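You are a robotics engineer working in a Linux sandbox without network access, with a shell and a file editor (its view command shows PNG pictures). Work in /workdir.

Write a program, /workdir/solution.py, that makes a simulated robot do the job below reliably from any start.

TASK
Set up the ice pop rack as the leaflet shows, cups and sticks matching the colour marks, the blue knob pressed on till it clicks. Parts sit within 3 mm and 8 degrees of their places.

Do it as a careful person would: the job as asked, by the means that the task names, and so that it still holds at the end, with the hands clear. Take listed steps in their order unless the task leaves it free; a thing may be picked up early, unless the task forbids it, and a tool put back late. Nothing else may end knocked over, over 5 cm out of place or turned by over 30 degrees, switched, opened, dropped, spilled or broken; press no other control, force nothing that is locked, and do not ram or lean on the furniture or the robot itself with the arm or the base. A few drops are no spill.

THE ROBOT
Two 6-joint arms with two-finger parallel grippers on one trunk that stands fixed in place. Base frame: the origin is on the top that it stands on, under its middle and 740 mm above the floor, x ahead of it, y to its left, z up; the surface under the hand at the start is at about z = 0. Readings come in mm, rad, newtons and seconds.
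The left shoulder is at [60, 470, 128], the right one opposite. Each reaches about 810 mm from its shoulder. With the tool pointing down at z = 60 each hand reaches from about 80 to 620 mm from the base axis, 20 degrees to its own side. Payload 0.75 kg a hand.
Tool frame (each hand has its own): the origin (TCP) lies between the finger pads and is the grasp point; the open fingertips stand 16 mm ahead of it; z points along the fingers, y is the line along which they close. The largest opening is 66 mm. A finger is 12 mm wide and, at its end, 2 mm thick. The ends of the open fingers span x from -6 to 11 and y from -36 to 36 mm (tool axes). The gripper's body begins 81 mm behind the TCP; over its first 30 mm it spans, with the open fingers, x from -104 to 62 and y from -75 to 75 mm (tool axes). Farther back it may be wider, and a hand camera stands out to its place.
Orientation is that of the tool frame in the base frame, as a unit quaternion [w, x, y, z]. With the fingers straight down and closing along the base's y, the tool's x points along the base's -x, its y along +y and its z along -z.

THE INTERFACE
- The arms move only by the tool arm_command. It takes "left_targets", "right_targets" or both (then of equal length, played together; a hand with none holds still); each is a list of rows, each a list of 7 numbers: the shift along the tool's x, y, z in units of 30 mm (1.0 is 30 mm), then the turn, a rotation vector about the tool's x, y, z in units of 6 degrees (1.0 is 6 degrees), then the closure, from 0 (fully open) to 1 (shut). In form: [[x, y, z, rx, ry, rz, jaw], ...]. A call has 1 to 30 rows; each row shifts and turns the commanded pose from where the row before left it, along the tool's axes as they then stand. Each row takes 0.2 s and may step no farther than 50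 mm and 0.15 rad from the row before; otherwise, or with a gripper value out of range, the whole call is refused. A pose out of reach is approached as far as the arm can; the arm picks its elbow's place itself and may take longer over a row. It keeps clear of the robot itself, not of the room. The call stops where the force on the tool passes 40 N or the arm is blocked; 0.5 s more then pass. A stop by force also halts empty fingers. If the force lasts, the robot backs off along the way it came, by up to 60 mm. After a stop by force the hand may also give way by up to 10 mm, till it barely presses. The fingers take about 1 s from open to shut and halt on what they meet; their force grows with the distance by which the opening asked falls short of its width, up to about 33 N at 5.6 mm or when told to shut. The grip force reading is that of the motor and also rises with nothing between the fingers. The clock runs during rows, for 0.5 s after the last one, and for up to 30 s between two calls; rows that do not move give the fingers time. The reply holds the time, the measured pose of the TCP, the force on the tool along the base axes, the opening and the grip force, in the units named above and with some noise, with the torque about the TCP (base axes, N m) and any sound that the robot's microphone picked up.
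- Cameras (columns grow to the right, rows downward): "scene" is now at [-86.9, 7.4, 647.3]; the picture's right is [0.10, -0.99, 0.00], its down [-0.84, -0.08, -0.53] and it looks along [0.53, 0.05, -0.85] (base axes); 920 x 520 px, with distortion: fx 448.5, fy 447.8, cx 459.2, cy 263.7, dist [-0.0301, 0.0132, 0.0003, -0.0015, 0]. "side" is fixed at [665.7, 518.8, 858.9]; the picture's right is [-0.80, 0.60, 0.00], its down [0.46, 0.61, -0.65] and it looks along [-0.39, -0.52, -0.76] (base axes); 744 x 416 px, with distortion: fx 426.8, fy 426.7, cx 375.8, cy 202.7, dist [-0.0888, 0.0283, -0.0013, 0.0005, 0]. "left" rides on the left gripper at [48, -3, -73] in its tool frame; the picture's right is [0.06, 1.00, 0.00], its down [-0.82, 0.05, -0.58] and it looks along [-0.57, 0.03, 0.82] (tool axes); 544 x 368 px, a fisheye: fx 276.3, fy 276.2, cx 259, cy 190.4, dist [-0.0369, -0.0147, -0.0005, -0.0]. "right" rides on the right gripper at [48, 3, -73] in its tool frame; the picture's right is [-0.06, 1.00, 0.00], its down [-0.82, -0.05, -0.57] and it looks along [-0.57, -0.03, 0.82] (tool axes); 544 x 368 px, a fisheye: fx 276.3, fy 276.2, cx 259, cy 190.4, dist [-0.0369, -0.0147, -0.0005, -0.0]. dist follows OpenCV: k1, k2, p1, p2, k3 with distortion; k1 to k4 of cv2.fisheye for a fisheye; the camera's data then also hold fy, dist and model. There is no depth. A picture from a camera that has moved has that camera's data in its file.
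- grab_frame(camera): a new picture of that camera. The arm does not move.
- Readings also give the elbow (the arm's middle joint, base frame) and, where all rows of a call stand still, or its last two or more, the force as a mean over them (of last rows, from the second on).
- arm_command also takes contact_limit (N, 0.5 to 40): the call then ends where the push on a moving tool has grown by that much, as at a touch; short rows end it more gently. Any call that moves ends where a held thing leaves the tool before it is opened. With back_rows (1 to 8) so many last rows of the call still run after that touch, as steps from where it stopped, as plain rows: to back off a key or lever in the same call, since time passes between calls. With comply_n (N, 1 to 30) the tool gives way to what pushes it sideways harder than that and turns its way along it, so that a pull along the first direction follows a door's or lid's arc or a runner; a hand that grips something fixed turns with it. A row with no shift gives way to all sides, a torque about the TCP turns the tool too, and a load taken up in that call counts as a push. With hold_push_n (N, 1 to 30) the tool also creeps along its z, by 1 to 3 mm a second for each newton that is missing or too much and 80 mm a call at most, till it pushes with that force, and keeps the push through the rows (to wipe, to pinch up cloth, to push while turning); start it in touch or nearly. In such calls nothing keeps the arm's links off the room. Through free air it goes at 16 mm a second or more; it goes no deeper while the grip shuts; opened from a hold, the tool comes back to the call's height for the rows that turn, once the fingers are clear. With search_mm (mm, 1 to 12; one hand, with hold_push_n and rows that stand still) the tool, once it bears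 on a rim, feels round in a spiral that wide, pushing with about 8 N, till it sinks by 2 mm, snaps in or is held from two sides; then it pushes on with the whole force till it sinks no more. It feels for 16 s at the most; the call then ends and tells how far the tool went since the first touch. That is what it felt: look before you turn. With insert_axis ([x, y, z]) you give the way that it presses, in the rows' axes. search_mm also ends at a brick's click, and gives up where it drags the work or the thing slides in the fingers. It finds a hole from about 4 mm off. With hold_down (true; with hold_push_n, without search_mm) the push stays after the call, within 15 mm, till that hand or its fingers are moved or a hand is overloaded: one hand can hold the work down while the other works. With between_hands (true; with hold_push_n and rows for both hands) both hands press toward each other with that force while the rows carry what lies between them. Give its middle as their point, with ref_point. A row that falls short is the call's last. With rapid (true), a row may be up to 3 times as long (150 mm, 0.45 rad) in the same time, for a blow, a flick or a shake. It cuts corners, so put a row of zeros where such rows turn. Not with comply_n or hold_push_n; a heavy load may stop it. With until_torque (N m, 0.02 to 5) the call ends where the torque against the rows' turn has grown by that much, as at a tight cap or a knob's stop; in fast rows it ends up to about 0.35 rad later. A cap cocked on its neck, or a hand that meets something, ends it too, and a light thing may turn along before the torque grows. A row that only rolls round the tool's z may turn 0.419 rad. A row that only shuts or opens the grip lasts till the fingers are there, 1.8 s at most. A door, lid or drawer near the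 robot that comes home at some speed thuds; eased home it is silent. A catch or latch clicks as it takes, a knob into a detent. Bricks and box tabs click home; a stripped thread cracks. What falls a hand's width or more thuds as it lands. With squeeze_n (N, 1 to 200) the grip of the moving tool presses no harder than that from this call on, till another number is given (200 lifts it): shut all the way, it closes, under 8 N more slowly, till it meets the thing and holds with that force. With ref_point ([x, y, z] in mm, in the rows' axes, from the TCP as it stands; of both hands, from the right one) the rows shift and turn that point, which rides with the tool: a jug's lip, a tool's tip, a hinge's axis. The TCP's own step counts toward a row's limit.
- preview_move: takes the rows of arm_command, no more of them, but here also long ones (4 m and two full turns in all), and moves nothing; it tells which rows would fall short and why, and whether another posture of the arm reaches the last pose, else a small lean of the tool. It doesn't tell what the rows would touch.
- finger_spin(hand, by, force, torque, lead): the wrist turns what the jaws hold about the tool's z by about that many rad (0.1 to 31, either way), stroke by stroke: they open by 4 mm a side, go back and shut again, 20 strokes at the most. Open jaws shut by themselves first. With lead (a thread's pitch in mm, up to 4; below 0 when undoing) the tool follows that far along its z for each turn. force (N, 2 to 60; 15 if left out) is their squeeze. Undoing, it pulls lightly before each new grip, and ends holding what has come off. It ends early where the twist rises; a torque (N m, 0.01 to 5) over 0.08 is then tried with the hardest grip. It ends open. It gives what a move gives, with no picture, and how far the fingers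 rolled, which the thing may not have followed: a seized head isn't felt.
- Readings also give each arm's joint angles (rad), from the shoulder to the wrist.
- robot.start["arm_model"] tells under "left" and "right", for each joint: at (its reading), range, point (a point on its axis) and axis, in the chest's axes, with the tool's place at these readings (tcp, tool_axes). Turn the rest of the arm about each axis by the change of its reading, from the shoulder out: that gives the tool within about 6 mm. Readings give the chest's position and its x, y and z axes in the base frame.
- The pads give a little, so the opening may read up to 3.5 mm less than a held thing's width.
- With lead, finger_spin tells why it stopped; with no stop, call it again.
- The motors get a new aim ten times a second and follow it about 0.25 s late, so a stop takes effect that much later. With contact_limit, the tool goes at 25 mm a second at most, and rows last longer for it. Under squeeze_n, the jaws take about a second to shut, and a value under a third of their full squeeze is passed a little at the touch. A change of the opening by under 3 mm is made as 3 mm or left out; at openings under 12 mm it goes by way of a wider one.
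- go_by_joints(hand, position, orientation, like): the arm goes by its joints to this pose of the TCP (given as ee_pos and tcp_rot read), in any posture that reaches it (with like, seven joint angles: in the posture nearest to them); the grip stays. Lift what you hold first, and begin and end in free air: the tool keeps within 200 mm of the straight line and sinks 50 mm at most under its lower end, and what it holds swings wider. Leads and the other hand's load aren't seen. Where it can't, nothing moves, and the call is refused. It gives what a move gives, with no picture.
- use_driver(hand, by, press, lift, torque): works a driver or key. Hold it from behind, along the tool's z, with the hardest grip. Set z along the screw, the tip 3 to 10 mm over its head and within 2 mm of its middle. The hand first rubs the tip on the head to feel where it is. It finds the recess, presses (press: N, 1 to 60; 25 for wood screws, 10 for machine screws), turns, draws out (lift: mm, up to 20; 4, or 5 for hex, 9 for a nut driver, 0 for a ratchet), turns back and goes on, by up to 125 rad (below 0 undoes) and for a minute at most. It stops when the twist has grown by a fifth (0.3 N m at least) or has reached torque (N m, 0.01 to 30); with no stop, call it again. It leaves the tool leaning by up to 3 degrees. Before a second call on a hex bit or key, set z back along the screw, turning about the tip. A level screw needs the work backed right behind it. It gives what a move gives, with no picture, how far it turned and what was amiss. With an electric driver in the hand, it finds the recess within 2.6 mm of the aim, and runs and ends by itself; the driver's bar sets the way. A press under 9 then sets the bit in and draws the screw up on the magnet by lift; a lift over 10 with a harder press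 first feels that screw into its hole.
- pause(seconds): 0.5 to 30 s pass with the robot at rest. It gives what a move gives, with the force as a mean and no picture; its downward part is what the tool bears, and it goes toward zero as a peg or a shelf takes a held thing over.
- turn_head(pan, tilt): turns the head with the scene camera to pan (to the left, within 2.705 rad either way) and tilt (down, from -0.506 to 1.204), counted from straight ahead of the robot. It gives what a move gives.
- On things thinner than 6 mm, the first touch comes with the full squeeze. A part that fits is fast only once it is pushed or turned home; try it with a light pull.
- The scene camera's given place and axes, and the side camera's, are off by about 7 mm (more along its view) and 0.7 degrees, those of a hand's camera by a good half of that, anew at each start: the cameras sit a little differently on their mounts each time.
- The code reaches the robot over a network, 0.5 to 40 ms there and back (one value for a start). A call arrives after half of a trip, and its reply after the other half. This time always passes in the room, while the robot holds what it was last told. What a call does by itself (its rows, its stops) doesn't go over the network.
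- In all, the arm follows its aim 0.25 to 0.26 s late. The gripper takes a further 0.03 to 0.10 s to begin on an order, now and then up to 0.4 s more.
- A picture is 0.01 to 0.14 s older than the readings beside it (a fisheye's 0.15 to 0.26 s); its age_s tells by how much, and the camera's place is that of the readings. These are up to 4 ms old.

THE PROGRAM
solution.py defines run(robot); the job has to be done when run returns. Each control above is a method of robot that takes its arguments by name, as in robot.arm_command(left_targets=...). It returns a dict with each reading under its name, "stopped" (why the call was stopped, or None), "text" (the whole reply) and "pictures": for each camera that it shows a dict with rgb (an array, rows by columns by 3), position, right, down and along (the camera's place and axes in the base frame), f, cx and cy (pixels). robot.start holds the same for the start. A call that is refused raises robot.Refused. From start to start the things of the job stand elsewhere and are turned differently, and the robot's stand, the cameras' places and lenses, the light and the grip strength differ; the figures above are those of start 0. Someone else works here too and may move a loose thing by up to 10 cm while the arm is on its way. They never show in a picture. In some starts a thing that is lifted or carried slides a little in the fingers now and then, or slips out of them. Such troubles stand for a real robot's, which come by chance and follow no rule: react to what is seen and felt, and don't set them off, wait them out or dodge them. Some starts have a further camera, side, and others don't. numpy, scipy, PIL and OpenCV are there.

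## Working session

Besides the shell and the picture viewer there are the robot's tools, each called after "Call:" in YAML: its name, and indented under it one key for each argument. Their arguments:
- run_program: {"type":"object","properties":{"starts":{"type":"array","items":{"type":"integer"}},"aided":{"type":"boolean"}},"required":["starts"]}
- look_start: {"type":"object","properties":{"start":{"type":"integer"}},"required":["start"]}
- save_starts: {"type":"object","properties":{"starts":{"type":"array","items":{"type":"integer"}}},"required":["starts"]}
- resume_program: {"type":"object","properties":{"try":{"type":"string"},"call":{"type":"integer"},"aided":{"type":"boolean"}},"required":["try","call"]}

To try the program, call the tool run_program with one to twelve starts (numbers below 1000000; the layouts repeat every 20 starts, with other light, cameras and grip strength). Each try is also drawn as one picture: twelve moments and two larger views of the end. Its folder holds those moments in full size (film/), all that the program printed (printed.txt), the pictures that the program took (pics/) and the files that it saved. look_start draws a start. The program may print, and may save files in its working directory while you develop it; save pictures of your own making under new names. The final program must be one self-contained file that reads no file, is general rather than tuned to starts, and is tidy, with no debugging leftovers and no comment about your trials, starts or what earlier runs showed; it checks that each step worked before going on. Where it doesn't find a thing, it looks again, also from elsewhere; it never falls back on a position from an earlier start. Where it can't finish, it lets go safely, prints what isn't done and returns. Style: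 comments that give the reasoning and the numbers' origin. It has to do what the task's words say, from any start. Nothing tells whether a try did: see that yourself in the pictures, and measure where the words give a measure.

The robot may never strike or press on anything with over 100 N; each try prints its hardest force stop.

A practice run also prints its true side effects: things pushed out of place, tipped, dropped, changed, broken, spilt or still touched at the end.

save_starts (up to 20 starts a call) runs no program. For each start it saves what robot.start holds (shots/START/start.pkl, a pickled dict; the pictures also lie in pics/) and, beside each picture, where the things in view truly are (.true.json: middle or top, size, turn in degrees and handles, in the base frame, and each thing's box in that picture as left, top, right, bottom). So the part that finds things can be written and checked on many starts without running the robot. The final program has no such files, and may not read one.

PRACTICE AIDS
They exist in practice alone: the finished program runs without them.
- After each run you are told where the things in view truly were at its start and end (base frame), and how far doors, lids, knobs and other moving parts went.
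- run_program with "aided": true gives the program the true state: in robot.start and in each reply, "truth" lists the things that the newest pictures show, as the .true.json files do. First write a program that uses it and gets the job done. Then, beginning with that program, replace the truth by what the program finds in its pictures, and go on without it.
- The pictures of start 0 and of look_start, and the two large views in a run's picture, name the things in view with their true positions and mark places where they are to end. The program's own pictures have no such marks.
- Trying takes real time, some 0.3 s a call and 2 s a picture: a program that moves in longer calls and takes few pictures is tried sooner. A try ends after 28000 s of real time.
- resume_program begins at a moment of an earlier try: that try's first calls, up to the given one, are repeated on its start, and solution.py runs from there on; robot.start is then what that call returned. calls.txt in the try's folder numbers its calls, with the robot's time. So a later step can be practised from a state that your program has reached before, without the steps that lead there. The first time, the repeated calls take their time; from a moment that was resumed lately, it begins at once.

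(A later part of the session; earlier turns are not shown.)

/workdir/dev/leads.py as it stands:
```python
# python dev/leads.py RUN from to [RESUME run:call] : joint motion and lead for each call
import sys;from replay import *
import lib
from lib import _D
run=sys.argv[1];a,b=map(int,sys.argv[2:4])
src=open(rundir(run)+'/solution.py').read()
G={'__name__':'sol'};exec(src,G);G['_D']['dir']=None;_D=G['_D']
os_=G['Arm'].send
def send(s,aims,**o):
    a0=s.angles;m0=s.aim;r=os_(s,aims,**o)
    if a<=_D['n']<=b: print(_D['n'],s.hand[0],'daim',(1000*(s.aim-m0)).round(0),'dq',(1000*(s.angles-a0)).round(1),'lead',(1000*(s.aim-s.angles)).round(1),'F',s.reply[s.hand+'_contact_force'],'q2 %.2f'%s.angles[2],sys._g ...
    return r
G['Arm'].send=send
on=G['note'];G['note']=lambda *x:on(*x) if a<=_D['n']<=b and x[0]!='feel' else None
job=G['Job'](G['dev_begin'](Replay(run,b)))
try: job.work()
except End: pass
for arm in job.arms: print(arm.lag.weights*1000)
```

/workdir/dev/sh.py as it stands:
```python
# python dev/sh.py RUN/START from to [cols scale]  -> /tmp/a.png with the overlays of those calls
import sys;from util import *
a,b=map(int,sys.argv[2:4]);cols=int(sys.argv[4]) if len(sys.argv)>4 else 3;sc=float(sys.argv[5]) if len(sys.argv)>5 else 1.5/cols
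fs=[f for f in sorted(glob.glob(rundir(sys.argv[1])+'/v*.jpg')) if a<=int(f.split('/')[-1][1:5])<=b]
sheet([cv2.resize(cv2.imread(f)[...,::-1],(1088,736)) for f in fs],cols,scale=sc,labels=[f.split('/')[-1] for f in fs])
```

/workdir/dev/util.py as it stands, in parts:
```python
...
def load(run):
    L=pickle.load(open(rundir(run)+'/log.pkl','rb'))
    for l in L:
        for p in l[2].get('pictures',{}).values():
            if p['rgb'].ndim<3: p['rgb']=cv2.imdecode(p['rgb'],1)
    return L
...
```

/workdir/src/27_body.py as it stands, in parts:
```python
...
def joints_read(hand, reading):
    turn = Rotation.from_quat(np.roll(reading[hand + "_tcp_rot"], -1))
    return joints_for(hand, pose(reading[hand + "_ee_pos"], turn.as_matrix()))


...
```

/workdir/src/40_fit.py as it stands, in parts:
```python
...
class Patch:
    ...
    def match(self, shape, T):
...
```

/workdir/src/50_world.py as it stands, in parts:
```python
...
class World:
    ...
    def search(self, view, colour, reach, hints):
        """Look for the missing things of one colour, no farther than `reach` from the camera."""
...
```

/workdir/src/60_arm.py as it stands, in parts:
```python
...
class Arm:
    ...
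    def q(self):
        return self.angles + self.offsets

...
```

```bash
cd /workdir/dev; cat replay.py; python leads.py 16/30 318 406 2>&1 | cut -c1-220 | grep -v "grip\|holder\|error\|aside"
```

```text
from lib import *
from lib import _D
class End(BaseException): pass
class Replay:
    class Refused(Exception): pass
    def __init__(s,run,upto=10**9):
        s.L=load(run);s.start=s.L[0][2];s.i=0;s.upto=upto
    def __getattr__(s,n):
        def f(**k):
            s.i+=1
            if s.i>=len(s.L) or s.i>s.upto: raise End('end')
            m,kk,r,_=s.L[s.i]
            if m!=n: raise End(f'differs at {s.i}: {n} vs {m}')
            if 'refused' in r: raise s.Refused(r['refused'])
            return r
        return f
def replay(run,upto=10**9,dir=None):
    _D['dir']=dir
    job=Job(dev_begin(Replay(run,upto)))
    try: job.work()
    except (End,Unfinished) as e: print('ENDED',repr(e))
    return job
318 r daim [  0. -44.   3.   0.   0. -18.] dq [ 0.2 -9.3 12.5 -2.6 -5.3 -9.5] lead [ -3.5 -44.7 -15.7   4.4   4.2  -3.7] F [14.4, 18.9, 2.7] q2 0.78 follow trim
319 r daim [ 0. 41. -7.  0.  0. 22.] dq [-0.4  0.9 -2.6  1.3  1.2 14.5] lead [ -3.1  -4.7 -19.8   3.1   3.    4.3] F [-7.7, -9.3, -1.7] q2 0.78 follow trim
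321 r daim [  0. -42.  12.   0.   0. -13.] dq [ -0.4  -3.3  13.9   1.2  -6.3 -13.2] lead [ -2.7 -43.9 -22.    1.8   9.3   4.2] F [15.5, 23.7, 3.9] q2 0.79 follow trim
322 r daim [ 0. -3. -1.  0.  0. 11.] dq [ 0.3 -4.   3.5  0.7 -0.7  6. ] lead [ -3.  -42.5 -26.8   1.2   9.9   8.7] F [5.6, 9.0, -2.6] q2 0.79 follow trim
323 r daim [  0.   0.  -2.   0.   0. -11.] dq [-0.1  1.9 -7.6  1.8  6.6 -8.8] lead [ -2.9 -44.4 -20.9  -0.7   3.3   6.3] F [6.6, 10.3, -2.4] q2 0.79 follow trim
325 r daim [ 0. 45. -9.  0.  0. 12.] dq [-0.9 -0.5 -2.7 -2.6 -4.2  9.4] lead [ -1.9   1.5 -27.5   1.9   7.4   9.4] F [-14.0, -20.9, -6.7] q2 0.78 follow trim
326 r daim [5. 2. 0. 0. 0. 0.] dq [ 2.3  2.7 -3.3 -4.1 -0.   7.2] lead [  0.7   0.6 -24.2   6.    7.5   2.2] F [-10.4, -15.3, -4.4] q2 0.78 follow trim
328 r daim [-3. 14.  2. -2. -8.  5.] dq [ -0.2  22.4 -13.9   0.4   0.2   7.4] lead [-1.6 -7.8 -8.6  3.3 -0.8 -0.4] F [-15.4, -20.6, -7.6] q2 0.77 grope dip
329 r daim [0. 6. 0. 0. 0. 0.] dq [-0.4  2.3  4.5  0.3 -6.3 -0.8] lead [ -1.2  -3.6 -13.1   3.1   5.5   0.4] F [7.1, 8.6, 9.2] q2 0.77 grope dip
330 r daim [0. 6. 0. 0. 0. 0.] dq [-0.6  3.2 -5.8  2.   2.3 -0.1] lead [-0.7 -0.4 -7.3  1.1  3.1  0.5] F [-13.1, -18.3, -3.0] q2 0.77 grope dip
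331 r daim [0. 6. 0. 0. 0. 0.] dq [ 0.2 -1.6  4.2  1.2 -5.6  3.3] lead [ -0.8   7.6 -11.6  -0.2   8.8  -2.7] F [10.8, 14.1, 18.1] q2 0.77 grope dip
[331 520s] held back [-2.98 -4.71 56.23] [10.8, 14.1, 18.1]
333 r daim [  0.  -0. -61.  -2.  32.  25.] dq [  0.8  10.6 -53.7  -5.9  36.2  19.8] lead [ -1.6  -3.2 -18.9   3.4   4.9   2.9] F [-15.4, -21.6, -7.0] q2 0.72 follow glide
334 r daim [ -6. -83.  82.  18. -42. -56.] dq [ -2.  -32.2  60.9  10.5 -26.3 -47.4] lead [ -5.9 -53.9   2.2  10.9 -11.2  -5.9] F [17.6, 24.6, 6.0] q2 0.78 follow glide
335 r daim [ 0. -4.  6.  0.  0. -2.] dq [-0.4 -5.6 14.4  1.  -8.3 -3. ] lead [ -5.5 -52.   -6.    9.9  -2.9  -5.1] F [17.5, 24.0, 6.2] q2 0.79 follow trim
336 r daim [ 0. -5.  8.  0.  0.  0.] dq [-0.3 -4.3  3.6  1.8 -1.4 -0.6] lead [ -5.2 -53.1  -2.    8.1  -1.5  -4.5] F [17.0, 24.2, 5.5] q2 0.80 follow trim
337 r daim [ 0. -2.  4.  0.  0. -5.] dq [ -0.2 -10.3  18.4   0.8  -7.7  -2.6] lead [ -5.1 -44.8 -16.2   7.3   6.2  -6.5] F [17.3, 25.0, 6.5] q2 0.81 follow trim
338 r daim [  0.  46. -10.   0.   0.  -1.] dq [ -0.7   5.5 -10.6   1.1   6.4  -6.4] lead [ -4.4  -4.4 -15.8   6.2  -0.2  -1.6] F [-15.2, -19.4, -6.3] q2 0.80 follow trim
340 r daim [ 2. 15.  2.  0. -3.  2.] dq [-0.3 15.9  0.7  0.5 -4.  -1.8] lead [ -2.2  -5.2 -14.    5.9   1.    2.2] F [-11.5, -14.4, -2.2] q2 0.80 grope dip
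341 r daim [0. 6. 0. 0. 0. 0.] dq [-0.   1.   2.7  1.6 -6.1  1.2] lead [ -2.2   0.2 -16.7   4.3   7.1   1. ] F [-13.5, -17.0, -4.7] q2 0.81 grope dip
342 r daim [0. 6. 0. 0. 0. 0.] dq [-0.9 -0.1  1.6  4.3 -4.  -0.9] lead [ -1.3   6.7 -18.3   0.   11.1   1.9] F [-3.9, -4.4, 3.3] q2 0.81 grope dip
343 r daim [0. 6. 0. 0. 0. 0.] dq [ 0.1  1.3 -2.3 -0.1  0.9  0.4] lead [ -1.4  11.9 -16.1   0.2  10.2   1.5] F [1.9, 1.0, 10.8] q2 0.81 grope dip
[343 532s] held back [-1.39 -2.53 55.93] [1.9, 1.0, 10.8]
345 r daim [  0. -10. -45.  -1.  29.  16.] dq [  0.7   3.2 -36.6  -1.1  30.1   7.4] lead [ -2.1  -1.3 -24.7   0.5   9.   10.4] F [-15.1, -19.6, -7.4] q2 0.77 follow glide
346 r daim [  7. -57.  26. -20.   0.  15.] dq [  1.9 -10.7  10.3 -14.1   8.3  13.5] lead [  3.4 -47.6  -9.5  -5.6   0.7  12.1] F [17.4, 22.2, 3.1] q2 0.78 follow glide
347 r daim [  0.  51. -20.   0.   0.   0.] dq [ 3.   1.4 -1.3 -7.4 -1.5  2. ] lead [  0.4   2.3 -28.1   1.8   2.2  10.1] F [-10.5, -15.2, -2.9] q2 0.78 follow trim
348 r daim [ 0.  2. -3.  0.  0.  0.] dq [-0.2  2.7 -5.  -0.5 -0.1  1.6] lead [  0.6   1.3 -26.4   2.3   2.3   8.5] F [-13.5, -19.5, -6.3] q2 0.77 follow trim
350 r daim [ 0.  5. -7.  0.  0. 14.] dq [ -0.3  10.  -17.6  -1.7   3.2  15.9] lead [  0.9  -4.  -16.2   4.   -0.9   6.5] F [-14.7, -20.8, -6.7] q2 0.76 follow trim
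351 r daim [  3. -48.  15.   0.   0. -21.] dq [  3.2  -9.7  22.3   0.4  -9.3 -11.5] lead [  0.9 -42.4 -23.8   3.6   8.4  -3.1] F [18.4, 24.0, 4.3] q2 0.78 follow trim
352 r daim [  0.  -4.   0.   0.   0. -18.] dq [ -0.2  -5.1   2.3   1.4  -2.1 -22.2] lead [  1.1 -41.1 -26.1   2.2  10.5   0.8] F [17.4, 23.6, 5.6] q2 0.78 follow trim
354 r daim [ -3.  55.   5.   0. -11.   3.] dq [ 0.1 16.5 -8.6  0.6  0.2  1.9] lead [ -1.9  -2.3 -12.8   1.6  -0.9   2.3] F [-7.3, -10.0, -0.8] q2 0.77 grope dip
355 r daim [0. 6. 0. 0. 0. 0.] dq [-0.3  5.5  2.5 -0.7 -3.5 -1.8] lead [ -1.6  -1.4 -15.3   2.4   2.7   4.1] F [-14.6, -19.6, -5.9] q2 0.77 grope dip
356 r daim [0. 6. 0. 0. 0. 0.] dq [-0.2  3.2 -4.5  3.7 -1.6  0.8] lead [ -1.5   1.8 -10.8  -1.3   4.3   3.3] F [-11.4, -16.0, -2.2] q2 0.77 grope dip
357 r daim [0. 6. 0. 0. 0. 0.] dq [-0.4  2.6 -4.9  0.3  4.7 -0.9] lead [-1.   5.7 -6.  -1.6 -0.5  4.2] F [6.3, 7.6, 12.9] q2 0.76 grope dip
[357 546s] held back [-1.5  -3.14 56.28] [6.3, 7.6, 12.9]
359 r daim [  0.   1. -63.  -5.  44.  18.] dq [  0.6  16.8 -64.2 -11.1  49.5  22.2] lead [-1.7 -9.8 -4.9  4.7 -5.8  0. ] F [-15.0, -21.2, -7.0] q2 0.70 follow glide
360 r daim [  7. -95. 103. -12. -88.  45.] dq [  2.6 -51.4  94.2  -5.5 -77.7  38.1] lead [  2.3 -53.5   3.4  -1.9 -16.3   7.3] F [18.7, 23.1, 6.0] q2 0.79 follow glide
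361 r daim [  0.  -4.   9.   0.   0. -13.] dq [  0.6  -4.4  10.8  -2.  -11.5  -4.4] lead [  1.7 -52.8   1.2   0.1  -4.8  -1.6] F [15.2, 19.4, 1.8] q2 0.81 follow trim
362 r daim [ 0. -8. 15.  0.  0. 13.] dq [  0.3 -17.1  35.2  -1.7 -10.6   7. ] lead [  1.4 -43.8 -18.6   1.8   5.8   4.2] F [17.7, 24.1, 5.0] q2 0.84 follow trim
363 r daim [ 0. 39.  1.  0.  0.  7.] dq [ 0.6 -0.4  6.8 -1.7 -2.5  2.7] lead [  0.8  -4.8 -24.8   3.5   8.4   8.8] F [-6.4, -10.6, -3.1] q2 0.85 follow trim
364 r daim [ 0.  0. -7.  0.  0.  4.] dq [-0.8  1.4 -9.1  1.8  6.   9.4] lead [  1.6  -6.2 -22.8   1.7   2.4   3.9] F [-1.4, -1.4, 2.4] q2 0.84 follow trim
365 r daim [  0.   4.  -8.   0.   0. -10.] dq [  0.6   2.9 -15.9  -2.4   6.   -6.8] lead [  1.   -5.3 -14.8   4.1  -3.6   0.6] F [-6.9, -9.4, -1.8] q2 0.82 follow trim
367 r daim [-3. 14.  0. -0. -4.  2.] dq [ 0.8 11.1  1.  -2.1 -9.9  2.6] lead [ -2.3  -1.9 -15.6   5.9   1.9   0.2] F [-7.7, -10.2, -1.3] q2 0.82 grope dip
368 r daim [0. 6. 0. 0. 0. 0.] dq [-0.7  7.8  0.5  2.5  0.3 -3.5] lead [ -1.6  -3.3 -16.    3.4   1.6   3.7] F [-13.6, -19.6, -6.5] q2 0.82 grope dip
369 r daim [0. 6. 0. 0. 0. 0.] dq [ 0.1  2.6 -2.9 -0.7 -0.   3.1] lead [ -1.7   0.6 -13.1   4.1   1.6   0.6] F [-7.5, -10.3, -0.9] q2 0.82 grope dip
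370 r daim [0. 6. 0. 0. 0. 0.] dq [-1.   0.1  1.2  4.2 -4.  -0.9] lead [ -0.7   6.9 -14.3  -0.1   5.6   1.5] F [-2.2, -4.2, 6.6] q2 0.82 grope dip
[370 559s] held back [-2.7  -2.63 56.02] [-2.2, -4.2, 6.6]
372 r daim [  0.  -7. -45.  -4.  28.  16.] dq [  0.4   5.4 -44.9  -5.5  35.1  18.1] lead [ -1.   -5.8 -14.3   1.   -1.8  -0.8] F [-15.5, -20.6, -7.3] q2 0.78 follow glide
373 r daim [ -5.   5. -11.  16.  25. -50.] dq [ -0.8   5.  -11.4  13.1  21.9 -45.2] lead [ -5.5  -5.4 -14.1   4.2   1.5  -5.4] F [-15.6, -19.6, -6.5] q2 0.77 follow glide
374 r daim [ -2. -43.  11.   0.   0.  -6.] dq [ -3.6  -0.6  -1.1   3.3   4.1 -13.4] lead [ -3.7 -48.3  -2.    0.9  -2.7   1.8] F [16.3, 22.4, 5.6] q2 0.76 follow trim
375 r daim [ 0. 44.  1.  0.  0.  7.] dq [-1.   4.  -6.4 -2.   8.4  5. ] lead [ -2.7  -7.9   5.2   3.  -11.    3.9] F [1.2, 2.5, 5.9] q2 0.76 follow trim
376 r daim [  7.   2.   0.   0.   0. -10.] dq [ 4.3 -1.  11.7 -2.  -8.8 -1.1] lead [ 0.4 -4.5 -6.5  5.  -2.2 -5.4] F [2.8, 2.2, 5.7] q2 0.77 follow trim
378 r daim [-2. 13.  1. -2. -5.  5.] dq [  0.3   5.   11.5   1.9 -11.6  -5.2] lead [ -2.1   3.9 -16.8   0.6   4.6   4.6] F [1.1, 2.5, 6.0] q2 0.78 grope dip
379 r daim [0. 6. 0. 0. 0. 0.] dq [ -0.3   8.1 -11.4   0.8   9.5  -0.1] lead [-1.8  2.2 -5.4 -0.2 -4.9  4.8] F [-1.1, -0.6, 7.4] q2 0.77 grope dip
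380 r daim [0. 6. 0. 0. 0. 0.] dq [ -0.1  -2.8   7.6   3.2 -13.7  -0.1] lead [ -1.7  11.4 -13.   -3.4   8.8   4.8] F [-9.1, -13.1, 1.7] q2 0.78 grope dip
[380 568s] held back [ 0.09 -2.94 56.1 ] [-9.1, -13.1, 1.7]
382 r daim [  0. -10. -44.  -0.  27.  10.] dq [  0.3   6.3 -37.7  -4.6  34.4  11.2] lead [ -2.   -5.3 -19.2   0.7   1.6   3.8] F [-8.1, -9.9, -2.1] q2 0.74 follow glide
383 r daim [  0. -60.  45.  -6. -31. -12.] dq [  0.4 -20.5  44.7  -2.7 -32.7  -9.9] lead [ -2.4 -44.9 -18.6  -2.3   2.9   2.1] F [17.7, 24.7, 6.1] q2 0.78 follow glide
384 r daim [  0.  -9.  11.   0.   0. -10.] dq [-0.1 -8.1  8.2 -7.6 -3.6 -7. ] lead [ -2.3 -46.1 -16.2   5.3   6.5  -1.1] F [12.3, 17.8, 0.0] q2 0.79 follow trim
385 r daim [ 6. -4.  0.  0.  0.  0.] dq [ 1.4 -3.  -2.   7.6  3.3  0.2] lead [  2.8 -46.7 -14.3  -2.3   3.2  -1.3] F [12.5, 17.2, 0.4] q2 0.79 follow trim
386 r daim [ -9.  45. -11.   0.   0.  13.] dq [-3.4 -1.   1.4 -4.7 -2.1  5.5] lead [ -3.1  -1.2 -26.5   2.4   5.3   6. ] F [-13.6, -18.1, -6.8] q2 0.79 follow trim
387 r daim [ 8.  2. -2.  0.  0.  4.] dq [ 5.2  1.  -2.5 -4.5  2.4  7.7] lead [  0.1  -0.5 -25.7   6.9   2.9   2.6] F [-10.8, -17.9, -5.7] q2 0.79 follow trim
388 r daim [ 0.  2. -3.  0.  0. -7.] dq [ 0.9  1.4 -3.5  4.6  1.6 -3.5] lead [ -0.7   0.2 -25.5   2.3   1.3  -1.2] F [-9.0, -12.2, -1.8] q2 0.79 follow trim
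389 r daim [-5.  1.  0.  0.  0. -8.] dq [-2.4  1.1 -0.5  1.4 -1.5 -5.7] lead [ -3.8  -0.2 -25.    0.9   2.8  -3.9] F [-12.2, -16.4, -4.3] q2 0.79 follow trim
391 r daim [ 2. 14.  5.  1. -2.  4.] dq [-0.1 10.7 -0.5 -1.1 -5.6 -0.6] lead [ -1.4   3.5 -19.8   2.8   6.7   0.8] F [2.0, 1.0, 4.9] q2 0.79 grope dip
392 r daim [0. 6. 0. 0. 0. 0.] dq [-0.3  8.4 -3.3  1.2  2.9  0.8] lead [ -1.1   1.6 -16.6   1.6   3.7   0. ] F [-4.3, -5.8, 3.4] q2 0.78 grope dip
393 r daim [0. 6. 0. 0. 0. 0.] dq [-0.2 -0.8  2.7  1.9 -4.4  0.2] lead [ -0.9   8.8 -19.2  -0.3   8.2  -0.2] F [4.3, 5.0, 10.6] q2 0.78 grope dip
394 r daim [0. 6. 0. 0. 0. 0.] dq [-0.3  1.5 -1.8  1.9 -1.8 -0.8] lead [ -0.6  13.8 -17.5  -2.1  10.    0.6] F [6.9, 8.5, 14.0] q2 0.78 grope dip
[394 582s] held back [-1.36 -2.66 56.16] [6.9, 8.5, 14.0]
396 r daim [  0.  -7. -54.  -3.  31.  15.] dq [  0.5   6.2 -40.6  -1.   32.8   9.6] lead [ -1.    0.3 -31.1  -4.1   8.    6.4] F [-14.8, -19.4, -6.9] q2 0.74 follow glide
397 r daim [-11. -94. 109.  31. -76. -30.] dq [ -6.2 -43.8  83.9  18.9 -66.6 -17.4] lead [ -5.9 -50.   -6.2   8.3  -1.8  -6.7] F [16.8, 24.1, 5.0] q2 0.83 follow glide
398 r daim [ 0. -4.  7.  0.  0. -5.] dq [-1.  -3.3  3.6  2.1  3.2 -8.2] lead [ -4.9 -50.6  -3.    6.2  -5.   -3.5] F [7.4, 11.4, -1.7] q2 0.83 follow trim
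400 r daim [ 0. -5.  9.  0.  0. -9.] dq [ 0.3 -7.2 15.6 -0.4 -5.6 -4.6] lead [ -5.2 -47.9  -9.4   6.6   0.6  -7.7] F [17.1, 23.2, 4.9] q2 0.85 follow trim
402 r daim [ 3. 62. -8. -4.  2.  7.] dq [-0.7 12.9  1.4  0.8 -1.2 -3. ] lead [ -1.6   1.3 -18.7   1.8   3.5   1.9] F [-5.3, -6.8, -0.3] q2 0.85 grope dip
403 r daim [0. 6. 0. 0. 0. 0.] dq [-0.4  3.9  0.8  0.6 -0.4  0.2] lead [ -1.2   3.9 -19.5   1.2   3.9   1.7] F [0.4, 0.0, 3.7] q2 0.85 grope dip
404 r daim [0. 6. 0. 0. 0. 0.] dq [ 0.4  5.5  3.5  1.  -2.8 -0. ] lead [ -1.5   4.9 -22.9   0.2   6.7   1.7] F [-1.6, -1.9, 3.6] q2 0.85 grope dip
405 r daim [0. 4. 0. 0. 0. 0.] dq [-0.2  2.1  4.5  1.2 -2.9 -0.3] lead [ -1.3   7.1 -27.5  -1.    9.6   2. ] F [-4.1, -5.0, 1.7] q2 0.86 grope dip
[405 592s] dipped [ 0.37  0.53 47.9 ] [-4.1, -5.0, 1.7]
406 r daim [  2.  -7.  58.  11. -46. -20.] dq [ -1.4  -0.2  42.6   7.2 -34.6 -22.7] lead [  2.4   0.6 -12.5   3.1  -1.8   4.3] F [2.4, 2.0, 5.7] q2 0.90 grope feel
[[ -3.19   0.     1.04   0.  ]
 [  4.97 -25.26  -0.73  17.53]
 [ -6.45 -11.82   8.45   2.36]
 [ -0.6  -10.85   1.69  -0.11]
 [  0.5  -32.81   4.36   0.53]
 [ -0.51   0.     4.43   0.  ]]
[[ -2.27   0.     2.7    0.  ]
 [  8.26 -28.74   8.51  13.73]
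 [ -2.35 -21.93  10.67  -1.36]
 [  1.64 -15.51   4.64   0.4 ]
 [  2.52  -1.76   3.8   -0.83]
 [ -1.04   0.     5.09   0.  ]]
```

```bash
cd /workdir/dev; cat > t_dips.py <<'E'
# python t_dips.py RUN... : success of stick entries by elbow angle
import sys,re
from lib import *
rows=[]
for run in sys.argv[1:]:
  for d in sorted(glob.glob(f'/workdir/runs/{int(run):03d}_*')):
    L=pickle.load(open(d+'/log.pkl','rb'));cur=None
    for l in open(d+'/notes.txt'):
        if '=====' in l:
            m=re.search(r"\[\('(\w+)', (\d+), (-?\d+)",l);cur=('stick' in l,m[1],int(m[3]))
        m=re.match(r'\[(\d+) \d+s\] (dipped|held back) \[(.*?)\]',l)
        if m and cur[0]:
            o=[float(x) for x in m[3].split()]
            if m[2]=='held back' and o[2]<48: continue
            r=L[int(m[1])][2];q=joints_read(cur[1],r)
            rows.append((int(run),q[2],cur[2],m[2]=='dipped',*o[:2]))
R=np.array(rows)
for run in np.unique(R[:,0]):
  for a,b in ((0,.8),(.8,.9),(.9,1),(1,1.2),(1.2,1.5),(1.5,3)):
    r=R[(R[:,0]==run)&(R[:,1]>=a)&(R[:,1]<b)];print(int(run),a,b,len(r),'ok %.2f'%r[:,3].mean() if len(r) else '', 'leans',r[:,2].mean().round() if len(r) else '')
for lean in np.unique(R[:,2]): r=R[R[:,2]==lean];print('lean',lean,len(r),r[:,3].mean().round(2),'q2',r[:,1].mean().round(2))
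E
python t_dips.py 14 16
```

```text
14 0 0.8 14 ok 0.93 leans 21.0
14 0.8 0.9 23 ok 0.78 leans 18.0
14 0.9 1 2 ok 1.00 leans 30.0
14 1 1.2 18 ok 0.61 leans 13.0
14 1.2 1.5 30 ok 0.53 leans 15.0
14 1.5 3 4 ok 0.50 leans 12.0
16 0 0.8 27 ok 0.63 leans 20.0
16 0.8 0.9 25 ok 0.76 leans 19.0
16 0.9 1 3 ok 1.00 leans 17.0
16 1 1.2 15 ok 0.60 leans 10.0
16 1.2 1.5 23 ok 0.87 leans 11.0
16 1.5 3 13 ok 0.77 leans 15.0
lean 10.0 109 0.78 q2 1.15
lean 20.0 56 0.57 q2 1.06
lean 30.0 32 0.72 q2 0.79
```

```bash
cd /workdir; for d in runs/01[346]_*; do echo "$d $(grep -A1 'snap' $d/notes.txt | tail -1 | cut -c1-90) | $(grep ' press ' $d/notes.txt | awk '{print $4}' | tr '\n' ' ')"; done; n(){ awk -F'[][ ]' -v a=$2 -v b=$3 '$2>=a && $2<=b' runs/016_start$1/notes.txt | cut -c1-170; }; n 20 205 250; n 24 70 95;  n 37 128 170
```

```text
runs/013_start0  | 
runs/013_start13  | 
runs/013_start16  | 
runs/013_start3  | 
runs/013_start4  | 
runs/013_start5  | 
runs/013_start6  | 
runs/013_start7  | 
runs/014_start10  | 
runs/014_start11 [298 458s] press 32 [382.97 -49.07 130.34] [-12.2, -17.6, 25.2] [0.34, -0.17, 0.01] [ 0.75 | 8 12 16 20 24 28 32 
runs/014_start12  | 
runs/014_start14 [268 385s] press 20 [330.72  49.68 128.37] [-3.9, 4.2, 22.8] [0.11, -0.28, 0.03] [-0.33 35 | 8 12 16 20 
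runs/014_start16 [278 420s] press 24 [386.12  46.94 126.22] [-6.5, 8.8, 26.9] [-0.12, -0.15, 0.02] [-0.16 4 | 8 12 16 20 24 
runs/014_start17  | 
runs/014_start18 [293 441s] press 12 [382.32  50.33 127.58] [-1.6, -3.9, 15.1] [-0.09, -0.13, 0.04] [ 2.63  | 8 12 
runs/014_start19 [335 513s] press 32 [382.49   4.94 123.67] [-7.5, 10.2, 26.5] [0.24, -0.3, -0.08] [ 0.25 7 | 8 12 16 20 24 28 32 
runs/014_start2 [440 683s] press 24 [381.56 -46.62 129.67] [0.9, 3.8, 30.9] [-0.42, -0.05, -0.03] [-0.59 5 | 8 12 16 20 24 
runs/014_start3 [399 652s] press 20 [380.43  52.78 127.05] [7.1, 12.7, 30.4] [-0.19, 0.29, 0.02] [  1.45   | 8 12 16 20 
runs/014_start8 [304 445s] press 32 [380.71 -47.27 127.68] [-14.8, -20.6, 28.4] [0.26, -0.1, 0.06] [ 2.14  | 8 12 16 20 24 28 32 
runs/014_start9 [264 394s] press 24 [378.92 -52.51 127.29] [-1.3, -2.4, 25.8] [0.04, -0.06, -0.01] [-2.46  | 8 12 16 20 24 
runs/016_start20 [287 461s] press 40 [322.49 -48.21 127.05] [-0.7, -5.8, 25.1] [-0.42, -0.53, 0.03] [ 1.78  | 8 12 16 20 24 28 32 36 40 
runs/016_start21 [314 501s] press 28 [378.18 -53.08 127.28] [2.1, 3.8, 33.9] [-0.32, 0.12, -0.02] [ 4.3  57 | 8 12 16 20 24 28 
runs/016_start23 [275 460s] press 16 [379.99  49.01 127.85] [8.8, 13.6, 24.9] [-0.26, 0.37, 0.05] [  1.52   | 8 12 16 
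runs/016_start24 [260 419s] press 20 [329.94  -0.42 128.64] [-6.0, -10.2, 15.4] [0.43, -0.23, -0.03] [-0.8  | 8 12 16 20 
runs/016_start26 [270 440s] press 16 [382.58 -50.97 127.9 ] [-9.5, -12.1, 14.2] [0.35, -0.17, 0.03] [ 2.46  | 8 12 16 
runs/016_start29 [250 398s] press 16 [379.8  -52.09 137.85] [2.1, 1.5, 21.1] [-0.39, 0.08, 0.0] [ 0.66 30.9 | 8 12 16 
runs/016_start30 [296 478s] press 20 [382.81 -47.38 130.59] [1.6, 1.6, 29.2] [-0.27, 0.21, -0.01] [ 0.83 40 | 8 12 16 20 
runs/016_start32 [270 424s] press 36 [379.13 -51.94 126.8 ] [5.9, 8.5, 30.5] [-0.4, 0.12, 0.07] [ 2.37 41.4 | 8 12 16 20 24 28 32 36 
runs/016_start33 [283 438s] press 28 [ 387.21 -148.29  128.7 ] [-0.4, -1.1, 33.7] [-0.15, 0.16, 0.0] [-2.47 | 8 12 16 20 24 28 
runs/016_start35 [257 400s] press 24 [377.64  46.49 128.92] [0.1, 0.7, 28.4] [-0.03, -0.16, -0.02] [-2.05 5 | 8 12 16 20 24 
runs/016_start37 [268 416s] press 16 [335.28  -4.85 126.62] [-9.9, 14.6, 14.5] [-0.28, -0.26, -0.04] [ 0.45 | 8 12 16 
runs/016_start38 [278 440s] stop stopped in row 1 (right hand): the force on the tool passed its limit at 4 | 8 12 16 20 
[206 350s] hover [130.68  97.71  35.51] tilt 0
[206 350s] seen off by [ 0.82  1.47 -1.52  0.2   0.05  0.88]
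[208 352s] near [131.07  97.68  35.51] tilt 1
[208 352s] seen off by [-0.3   0.03 -0.    0.02  0.15  0.01]
[210 355s] feel 7.00 7.90 18.29 [ 0.07 -0.09 -8.1 ] [-2.1, -16.4, -1.7]
[211 356s] feel 14.00 13.58 18.29 [  0.41   1.82 -13.48] [-1.4, -10.6, 1.1]
[212 357s] feel 18.71 18.19 18.29 [  0.98   3.97 -17.73] [0.7, 5.8, 5.6]
[212 357s] at grasp [ 0.07 -0.19 -0.16  0.26 -0.05  0.06]
[213 359s] width 50.80 [ 0.11 -0.22  0.07  0.18 -0.13  0.04]
[215 365s] SOUND ['heard: thud']
[215 365s] stop stopped in row 20 (right hand): the held thing left the tool; the commanded pose is now the measured one
[215 365s] SLIPPED  [ 325.05 -156.54  205.6 ]
[219 372s] survey lost []
[219 372s] ===== the red cup [ 326.26 -159.85   49.  ] -108 [('right', 52, 0, 1.9)]
[221 379s] holder [ 0.57 -0.1   0.42 -0.04 -0.04 -0.13] 0.84 [0.07 0.07 0.21]
[221 379s] share 0.82
[221 379s] check the red cup [ 0.27 -0.57  0.83] 0.42 -0.96 0.16
[221 379s] ===== the guide [ 170.05 -119.62   18.01] 0 [('right', 56, 0, 0.1)]
[223 382s] hover [ 170.25 -121.6    19.36] tilt 1
[223 382s] seen off by [-0.27  1.95  0.34  0.24 -0.05 -0.06]
[225 384s] near [ 170.16 -121.62   18.92] tilt 1
[225 384s] seen off by [ 0.1   0.02 -0.44  0.03 -0.02 -0.04]
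[226 386s] feel 7.00 6.95 22.77 [ 0.28 -0.13 -6.94] [-0.5, 2.5, 5.2]
[227 387s] feel 14.00 14.32 22.77 [  1.53   0.12 -14.26] [0.6, 2.5, 5.2]
[228 388s] feel 21.00 20.63 22.77 [  1.34  -0.51 -20.58] [-0.4, 1.3, 5.3]
[229 389s] feel 23.14 23.45 22.77 [  1.48  -0.38 -23.4 ] [0.1, 2.1, 6.0]
[229 389s] at grasp [-0.24  0.07  0.66  0.08  0.26  0.19]
[230 391s] width 55.80 [-0.35  0.37  1.06  0.08  0.25  0.03]
[234 398s] grip [-0.23 -0.   -0.35  0.01 -0.03 -0.1 ] 0.76 0.76
[234 398s] holder [-0.43  0.18  1.13  0.14  0.23 -0.05] 0.81 [0.4  0.37 0.82]
[235 400s] aside [0. 0.]
[238 403s] grip [ 0.01 -0.02  0.01 -0.09 -0.01  0.  ] 0.78 0.78
[238 403s] holder [ 0.08 -0.08  0.63  0.    0.    0.  ] 0.00 [2.5 2.5 1.5]
[238 403s] error [-0.54 -0.04  0.77  0.3  -0.03 -0.26]
[239 404s] feel 9.00 7.80 17.17 [-0.41  0.02 -7.8 ] [-3.5, -6.4, -0.5]
[240 405s] feel 13.00 12.08 17.17 [ -0.8   -0.19 -12.08] [-4.0, -6.3, 0.2]
[241 406s] feel 17.00 15.16 17.17 [ -0.59  -0.27 -15.16] [-1.3, -1.6, 1.9]
[242 408s] feel 19.01 18.74 17.17 [ -0.28  -0.86 -18.74] [-5.8, -10.1, -2.0]
[242 408s] dipped [-0.3   0.76 10.51] [-5.8, -10.1, -2.0]
[243 409s] feel 2.59 3.57 2.59 [-0.81 -0.45 -3.73] [13.0, 17.4, 0.1]
[243 409s] down [0.45 1.15 6.75] [13.0, 17.4, 0.1]
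[244 410s] feel 4.00 5.22 6.85 [-0.02 -0.03 -5.31] [4.5, 4.5, 5.1]
[245 411s] feel 5.63 5.70 6.85 [-0.01 -0.02 -5.79] [4.1, 4.0, 8.5]
[246 412s] feel 6.78 5.72 6.85 [ 0.09  0.08 -5.79] [5.8, 6.0, 9.0]
[247 413s] feel 7.91 5.77 6.85 [ 0.38  0.29 -5.79] [5.6, 6.6, 11.7]
[248 414s] feel 8.98 5.80 6.85 [ 0.47  0.41 -5.8 ] [0.7, 0.7, 8.6]
[249 416s] feel 10.03 5.82 6.85 [ 0.47  0.51 -5.8 ] [6.6, 8.4, 12.5]
[70 149s] grip [ 0.03  0.05  0.03 -0.71  1.23 -0.31] 0.68 0.68
[70 149s] holder [ 0.11  0.16 -1.29 -0.31 -0.03 -0.15] 0.72 [0.11 0.15 0.3 ]
[70 149s] error [-1.05 -1.3   0.88 -1.31  0.72 -0.42]
[71 150s] feel 9.00 10.69 17.04 [  0.26  -0.88 -10.69] [-7.8, 11.7, -3.2]
[72 152s] feel 13.00 14.53 17.04 [ -0.16  -1.47 -14.53] [-5.4, 7.1, -0.4]
[73 153s] feel 15.51 16.55 17.04 [  0.13  -1.77 -16.55] [-1.3, 0.8, 2.7]
[73 153s] dipped [ 0.38  0.7  54.63] [-1.3, 0.8, 2.7]
[74 154s] feel 12.00 14.33 46.47 [ -0.95   0.37 -14.33] [12.8, -17.7, 1.6]
[75 155s] feel 24.00 24.57 46.47 [ -0.81  -0.48 -24.6 ] [0.1, -2.5, 6.0]
[76 156s] feel 36.00 37.65 46.47 [ -1.39  -0.05 -37.68] [1.4, -2.4, 5.2]
[77 157s] feel 44.82 45.19 46.47 [ -0.94   0.74 -45.19] [0.1, -2.5, 4.7]
[78 158s] feel 46.10 48.16 46.47 [ -0.77   0.23 -48.18] [1.2, -1.3, 5.8]
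[78 158s] down [-1.58 -0.87  6.29] [1.2, -1.3, 5.8]
[79 160s] feel 4.00 2.73 6.46 [ 0.38  0.31 -2.69] [9.7, -13.3, -0.3]
[80 161s] feel 7.74 4.64 6.46 [ 0.35  0.39 -4.66] [10.2, -16.1, 2.8]
[81 162s] feel 9.56 4.80 6.46 [ 0.54  0.27 -4.8 ] [0.5, -1.7, 13.2]
[84 165s] holder [ 0.46  2.45  0.07 -1.33  0.16 -0.2 ] 0.67 [0.09 0.14 0.2 ]
[84 165s] share 0.85
[84 165s] check the yellow cup [-0.36 -3.49  0.89] 3.62 0.12 1.05
[84 165s] CHECK FAILED
[84 165s] ===== the yellow cup [331.78  68.71  49.96] 70 [('left', 52, 0, 1.9)]
[86 168s] holder [ 0.21 -0.74 -1.28 -0.37 -0.02 -0.12] 0.78 [0.09 0.14 0.22]
[86 168s] share 0.86
[86 168s] check the yellow cup [-0.29 -0.07  1.04] 0.45 -0.98 0.29
[86 168s] ===== the green cup [ 62.55 177.41  37.  ] 32 [('left', 52, 0, 1.1)]
[88 172s] hover [ 61.21 176.25  37.81] tilt 1
[88 172s] seen off by [ 0.13 -0.78  0.81 -1.51  0.04  0.38]
[90 174s] near [ 61.93 176.71  37.14] tilt 0
[90 174s] seen off by [ 0.05  0.01 -0.67  1.31 -0.05 -0.06]
[91 175s] feel 7.00 7.26 21.66 [-0.11 -0.15 -7.26] [0.5, -0.3, 5.5]
[92 176s] feel 14.00 15.87 21.66 [ -1.25  -0.21 -15.86] [0.8, -1.4, 6.4]
[93 177s] feel 19.80 20.65 21.66 [ -0.44  -0.86 -20.63] [0.9, -1.0, 6.2]
[94 178s] feel 20.81 21.64 21.66 [ -0.57  -0.97 -21.62] [0.0, -0.3, 6.1]
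[94 178s] at grasp [ 0.45 -0.03 -0.04 -0.35 -0.1   0.  ]
[95 180s] width 50.80 [ 0.46  0.1   0.45 -0.25 -0.06  0.01]
[128 230s] feel 13.00 11.44 18.30 [  0.29   1.32 -11.44] [-6.0, -8.6, 0.0]
[129 232s] feel 17.00 16.48 18.30 [  0.21   0.21 -16.48] [-8.7, -11.3, -1.7]
[130 233s] feel 18.83 19.38 18.30 [  0.4    0.62 -19.38] [-8.5, -11.3, -1.4]
[130 233s] dipped [ 0.92  0.28 52.98] [-8.5, -11.3, -1.4]
[131 234s] feel 12.00 12.58 44.94 [  0.56  -0.04 -12.59] [2.2, 3.9, 5.5]
[132 235s] feel 24.00 24.39 44.94 [ -0.18  -0.67 -24.38] [3.3, 4.1, 5.3]
[133 236s] feel 36.00 35.58 44.94 [  0.15  -0.8  -35.57] [2.6, 2.6, 4.4]
[134 237s] feel 45.37 46.38 44.94 [  0.21  -0.75 -46.37] [2.7, 2.7, 5.3]
[134 237s] down [-0.4   0.42  6.58] [2.7, 2.7, 5.3]
[135 238s] feel 4.00 1.62 6.58 [-0.22  0.32 -1.6 ] [8.2, 9.5, 14.3]
[136 240s] feel 8.00 1.53 6.58 [ 0.06  0.82 -1.5 ] [6.3, 6.5, 18.8]
[136 240s] held back [-0.71 -1.04  5.05] [6.3, 6.5, 18.8]
[137 240s] grip [ 0.11 -0.05 -0.07  0.43  0.11  0.11] 0.69 0.69
[137 240s] holder [ 0.01  0.09  0.88  0.2  -0.34 -0.06] 0.65 [0.06 0.06 0.08]
[138 242s] aside [0. 0.]
[140 243s] grip [-0.11  0.07  0.08 -0.57 -0.12 -0.19] 0.62 0.62
[140 243s] holder [ 0.27  0.02 -0.21  0.44  0.05 -0.11] 0.73 [0.14 0.12 0.26]
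[140 243s] error [ 1.34  0.29 -1.23  0.13 -0.11 -0.4 ]
[141 245s] feel 9.00 6.12 19.21 [ 0.59  0.91 -6.12] [0.1, -1.1, 5.0]
[142 246s] feel 13.00 11.44 19.21 [  0.5    0.62 -11.44] [-4.1, -4.2, 2.1]
[143 247s] feel 17.00 17.07 19.21 [  0.41   0.12 -17.07] [-9.5, -14.0, -4.5]
[144 248s] feel 19.14 18.07 19.21 [  0.3    0.72 -18.07] [-4.2, -6.1, 0.0]
[145 249s] feel 20.28 18.27 19.21 [  0.4    0.72 -18.27] [-0.7, -0.9, 2.8]
[146 250s] feel 21.28 18.57 19.21 [  0.6    1.02 -18.57] [2.3, 1.7, 5.2]
[147 252s] feel 22.28 20.06 19.21 [  0.79   1.03 -20.06] [-0.1, -0.1, 4.6]
[147 252s] dipped [ 1.11  0.41 53.17] [-0.1, -0.1, 4.6]
[148 253s] feel 12.00 11.59 45.16 [  0.56  -0.74 -11.59] [2.3, 3.6, 5.5]
[149 254s] feel 24.00 23.09 45.16 [  0.62  -1.18 -23.08] [2.1, 3.3, 6.3]
[150 255s] feel 36.00 35.39 45.16 [  0.76  -1.21 -35.38] [2.1, 3.1, 5.8]
[151 256s] feel 45.77 45.49 45.16 [  1.1   -0.55 -45.48] [1.6, 1.8, 6.1]
[151 256s] down [-0.88  0.5   7.68] [1.6, 1.8, 6.1]
[152 257s] feel 4.00 2.10 7.71 [ 0.09  0.   -2.11] [2.1, 4.8, 11.5]
[153 258s] feel 8.00 2.12 7.71 [ 0.08  0.1  -2.12] [3.6, 5.5, 19.0]
[153 258s] held back [-0.86  0.08  5.55] [3.6, 5.5, 19.0]
[154 258s] grip [ 0.1  -0.07 -0.07  0.61  0.06  0.16] 0.69 0.69
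[154 258s] holder [-0.25 -0.42  1.44 -0.27 -0.56 -0.27] 0.68 [0.06 0.05 0.08]
[157 262s] holder [ 0.37 -0.24  1.45  0.68 -0.38 -0.06] 0.73 [0.07 0.08 0.15]
[157 262s] share 0.69
[157 262s] check the yellow cup [ 0.69 -0.47  0.19] 0.74 -0.41 0.63
[157 262s] ===== the green cup [430.44 -76.26  37.  ] -70 [('right', 52, 0, 1.2)]
[159 265s] hover [430.99 -75.86  37.6 ] tilt 1
[159 265s] seen off by [-0.38  0.04  0.6  -0.84  0.11 -0.13]
[161 267s] near [430.32 -77.09  36.89] tilt 0
[161 267s] seen off by [ 0.35  0.71 -0.69  0.99 -0.04 -0.03]
[162 268s] feel 7.00 5.91 21.31 [ 0.11  0.52 -5.89] [4.4, 3.0, 5.7]
[163 270s] feel 14.00 14.97 21.31 [ -0.58   0.04 -15.01] [-7.6, -8.0, 1.1]
[164 271s] feel 20.35 20.51 21.31 [  0.52   0.35 -20.5 ] [-1.2, -2.1, 3.8]
[165 272s] feel 21.35 21.74 21.31 [  0.92   0.86 -21.71] [-0.1, -0.6, 4.5]
[165 272s] at grasp [-0.09  0.04  0.42  0.13  0.14  0.08]
[166 273s] width 50.90 [0.01 0.48 2.1  0.29 0.12 0.07]
[169 278s] grip [-1.15  0.02 -1.37 -0.02  0.02  0.06] 0.60 0.60
[169 278s] holder [ 0.31 -1.57  0.08  0.42  0.1  -0.01] 0.70 [0.15 0.1  0.33]
[169 278s] aside [0. 0.]grep: runs/013_start0/notes.txt: No such file or directory
grep: runs/013_start0/notes.txt: No such file or directory
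grep: runs/013_start13/notes.txt: No such file or directory
grep: runs/013_start13/notes.txt: No such file or directory
grep: runs/013_start16/notes.txt: No such file or directory
grep: runs/013_start16/notes.txt: No such file or directory
grep: runs/013_start3/notes.txt: No such file or directory
grep: runs/013_start3/notes.txt: No such file or directory
grep: runs/013_start4/notes.txt: No such file or directory
grep: runs/013_start4/notes.txt: No such file or directory
grep: runs/013_start5/notes.txt: No such file or directory
grep: runs/013_start5/notes.txt: No such file or directory
grep: runs/013_start6/notes.txt: No such file or directory
grep: runs/013_start6/notes.txt: No such file or directory
grep: runs/013_start7/notes.txt: No such file or directory
grep: runs/013_start7/notes.txt: No such file or directory
```

```bash
cd /workdir; n(){ awk -F'[][ ]' -v a=$2 -v b=$3 '$2>=a && $2<=b' runs/016_start$1/notes.txt | cut -c1-170; }; n 37 108 127; echo; n 29 222 252; cat > dev/t_slides.py <<'E'
import re,glob,sys
for f in sorted(f for r in sys.argv[1:] for f in glob.glob(f'/workdir/runs/{int(r):03d}_*/notes.txt')):
    cur='';k=0
    for l in open(f):
        if '=====' in l: cur=l.split('=====')[1].split('[')[0];k+=1
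        m=re.search(r'\] grip \[(.*?)\]',l)
        if m:
            x=[float(v) for v in m[1].split()]
            if max(abs(x[0]),abs(x[2]))>2.5 or abs(x[4])>4: print(f.split('/')[3],k,cur,l.strip())
        if 'SLIPPED' in l: print(f.split('/')[3],k,cur,l.strip())
E
python dev/t_slides.py 14 16
```

```text
[108 196s] feel 10.99 5.42 7.64 [ 0.33  0.01 -5.48] [2.0, -6.6, 14.8]
[111 200s] holder [ 0.03 -0.41 -0.14 -0.32 -0.3  -0.01] 0.74 [0.07 0.2  0.19]
[111 200s] share 0.83
[111 200s] check the green cup [-0.84  0.9   0.92] 0.93 -1.23 0.34
[111 200s] ===== the yellow cup [ 97.99 100.52  37.  ] -32 [('right', 52, 10, 1.5)]
[114 210s] hover [ 98.46 100.74  38.93] tilt 1
[114 210s] seen off by [-0.   -0.57  1.93  0.07  0.17 -0.21]
[116 213s] near [98.49 99.98 36.84] tilt 1
[116 213s] seen off by [-0.25  0.35 -2.09  0.18  0.55 -0.13]
[117 214s] feel 7.00 6.82 21.21 [ 1.58  1.23 -6.6 ] [-0.4, 5.8, 5.7]
[118 215s] feel 14.00 15.18 21.21 [  2.87   1.05 -15.  ] [-0.6, -4.0, 3.4]
[119 217s] feel 20.03 20.44 21.21 [  3.25   3.07 -19.99] [0.0, 5.1, 6.1]
[120 218s] feel 21.03 21.57 21.21 [  3.15   2.78 -21.2 ] [0.2, 1.0, 4.9]
[120 218s] at grasp [-1.27  0.51  0.32  0.15  0.18  0.15]
[121 219s] width 50.90 [-1.87  0.11  1.92  0.15  0.18  0.15]
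[124 226s] grip [-1.39  0.06 -2.27 -1.01  0.59  0.63] 0.61 0.61
[124 226s] holder [ 0.64  0.34 -0.34  0.3   0.09 -0.08] 0.73 [0.14 0.12 0.31]
[124 226s] aside [0. 0.]
[126 228s] grip [-0.06  0.02  0.03 -0.3  -0.15 -0.12] 0.62 0.62
[126 228s] holder [ 0.29 -0.38  0.15  0.39  0.18 -0.1 ] 0.75 [0.14 0.1  0.26]
[126 228s] error [ 0.46 -0.59 -0.33  0.15 -0.28 -0.15]
[127 229s] feel 9.00 9.11 18.30 [ 0.6   0.72 -9.11] [-6.5, -8.5, -1.1]

[222 362s] feel 17.97 17.64 18.19 [  0.8    0.11 -17.64] [2.9, 1.8, 5.8]
[223 363s] feel 18.97 19.04 18.19 [  1.1   -0.19 -19.04] [-5.0, -8.5, -0.8]
[223 363s] dipped [-0.86 -0.08 11.25] [-5.0, -8.5, -0.8]
[224 364s] feel 3.38 3.02 3.38 [-0.41 -0.   -3.05] [17.4, 20.8, 1.9]
[224 364s] down [-0.66 -0.31  8.16] [17.4, 20.8, 1.9]
[225 365s] feel 4.00 3.18 8.19 [ 0.1  -0.3  -3.19] [16.6, 20.7, 2.0]
[226 366s] feel 8.00 4.18 8.19 [-0.71 -0.11 -4.13] [13.9, 17.8, 1.3]
[227 367s] feel 12.00 4.71 8.19 [-0.82 -0.11 -4.66] [15.3, 18.9, 5.4]
[228 369s] feel 15.47 5.14 8.19 [-0.93 -0.11 -5.08] [0.4, -1.6, 17.9]
[231 372s] holder [ 0.3   0.86  3.65  0.08  0.04 -0.18] 0.88 [0.09 0.1  0.31]
[231 372s] check the guide [0.3  0.86 3.65] 1.91 -3.24 0.20
[231 372s] ===== the knob [ 491.39 -467.58   13.  ] 0 [('right', 26, 10, 0.1)]
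[233 378s] hover [ 487.69 -468.09   15.01] tilt 0
[233 378s] seen off by [-1.89  3.3   2.01 -0.31  0.02 -0.  ]
[235 380s] near [ 488.35 -467.92   14.94] tilt 1
[235 380s] seen off by [ 0.39 -0.5  -0.08 -0.21 -0.1   0.  ]
[236 381s] feel 7.00 7.51 21.96 [ 1.3  -0.29 -7.39] [1.4, 0.7, 6.8]
[237 382s] feel 14.00 14.42 21.96 [  2.28  -1.05 -14.21] [1.5, -0.3, 5.1]
[238 383s] feel 21.00 21.64 21.96 [  3.69  -1.03 -21.3 ] [0.9, 0.8, 4.7]
[238 383s] at grasp [ 0.3   0.27 -0.29 -0.1  -0.15 -0.01]
[239 384s] width 23.60 [ 0.06  0.2  -0.08 -0.22  0.    0.33]
[242 391s] grip [ 1.47 -0.16  6.35  0.94 -0.17 -0.24] 0.65 0.74
[242 391s] holder [ 0.01  0.42  3.21  0.04 -0.03  0.08] 0.91 [0.34 0.24 0.35]
[242 391s] aside [0. 0.]
[244 392s] grip [ 0.07  0.08 -0.08  0.58 -0.11 -0.21] 0.64 0.69
[244 392s] holder [-0.16  0.46  3.1   0.04 -0.03  0.09] 0.90 [0.34 0.23 0.32]
[244 392s] error [-0.81 -0.01 -0.79  0.5   0.45  0.14]
[245 394s] feel 9.00 11.42 14.74 [  0.09   0.59 -11.42] [-6.2, -7.5, -0.3]
[246 395s] feel 12.32 11.73 14.74 [  0.97   1.2  -11.73] [1.7, 1.6, 6.6]
[247 396s] feel 15.33 16.17 14.74 [  1.18   0.39 -16.17] [-1.9, -0.7, 3.5]
[247 396s] dipped [-1.26 -0.76  6.64] [-1.9, -0.7, 3.5]
[247 396s] down [-1.26 -0.76  6.64] [-1.9, -0.7, 3.5]
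[247 396s] down [-1.26 -0.76  6.64] [-1.9, -0.7, 3.5]
[248 397s] press 8 [379.89 -51.57 139.13] [-5.7, -6.5, 7.3] [-0.04, -0.04, -0.01] [-0.25 13.49 -2.96  0.12  2.61  0.89]
[249 397s] press 12 [379.89 -51.57 138.83] [-1.5, -1.8, 13.1] [-0.23, -0.03, 0.0] [-0.25 23.89 -1.16  0.22  4.36  0.9 ]
[250 398s] SOUND ['heard: snap']
[250 398s] press 16 [379.8  -52.09 137.85] [2.1, 1.5, 21.1] [-0.39, 0.08, 0.0] [ 0.66 30.96  4.52 -0.96 -0.82  1.15]
014_start10 3  the green cup  [93 174s] grip [ 1.37  0.19  4.2  -1.09 -1.33 -0.33] 0.36 0.61
014_start12 5  the green cup  [211 325s] grip [-2.53 -0.11  3.55 -1.36 -0.56 -0.64] 0.86 0.86
014_start16 13  the yellow stick  [459 634s] grip [-1.94  0.12 -2.09 -0.58 -6.89  0.08] 0.73 0.73
014_start18 13  the yellow stick  [439 624s] grip [ 0.75  0.03 -1.65  0.16 -4.05  0.17] 0.80 0.80
014_start19 3  the green cup  [88 174s] grip [ 0.04  0.15  3.89 -1.21  0.25 -0.56] 0.67 0.67
014_start19 7  the red cup  [202 341s] grip [-0.09  0.14  5.54 -0.99 -0.21 -0.36] 0.66 0.66
014_start2 3  the red cup  [76 170s] grip [-1.08  0.15  4.07  0.23  0.07 -0.19] 0.83 0.83
014_start2 6  the green cup  [158 284s] grip [ 0.8  -0.08  3.73  0.51 -0.47  0.2 ] 0.39 0.67
014_start3 2  the yellow cup  [59 142s] SLIPPED  [484.55 262.62  74.54]
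014_start3 3  the yellow cup  [76 178s] SLIPPED  [483.84 268.03  79.43]
014_start3 8  the yellow cup  [204 385s] grip [0.46 0.01 3.41 0.09 1.   0.06] 0.65 0.65
014_start3 14  the knob  [387 642s] grip [ 0.32 -0.14 -1.18  0.19 -4.19 -0.04] 0.49 0.63
014_start9 7  the guide  [224 348s] grip [-0.73 -0.02  4.69  0.01  0.21 -0.02] 0.74 0.75
016_start20 7  the red cup  [215 365s] SLIPPED  [ 325.05 -156.54  205.6 ]
016_start20 10  the knob  [264 439s] grip [-2.32 -0.15  2.69  0.03  0.    0.06] 0.66 0.68
016_start20 12  the yellow stick  [337 526s] grip [ 0.75 -0.05  2.68  1.48 -0.15  0.97] 0.63 0.66
016_start24 5  the yellow cup  [125 227s] grip [ 1.16 -0.08  4.7   0.72  0.68  0.22] 0.36 0.66
016_start24 11  the yellow stick  [324 502s] grip [ 0.72 -0.06 -3.22 -0.21 -0.2   0.01] 0.54 0.55
016_start24 15  the red stick  [491 705s] grip [ 1.88 -0.2   3.28  0.58 14.12 -0.27] 0.65 0.81
016_start29 7  the guide  [213 351s] grip [-0.54 -0.03  2.83  0.23  0.08 -0.01] 0.79 0.79
016_start29 8  the knob  [242 391s] grip [ 1.47 -0.16  6.35  0.94 -0.17 -0.24] 0.65 0.74
```

```bash
cd /workdir/dev; python sh.py 16/37 116 157 3
```

```text
(no output)
```

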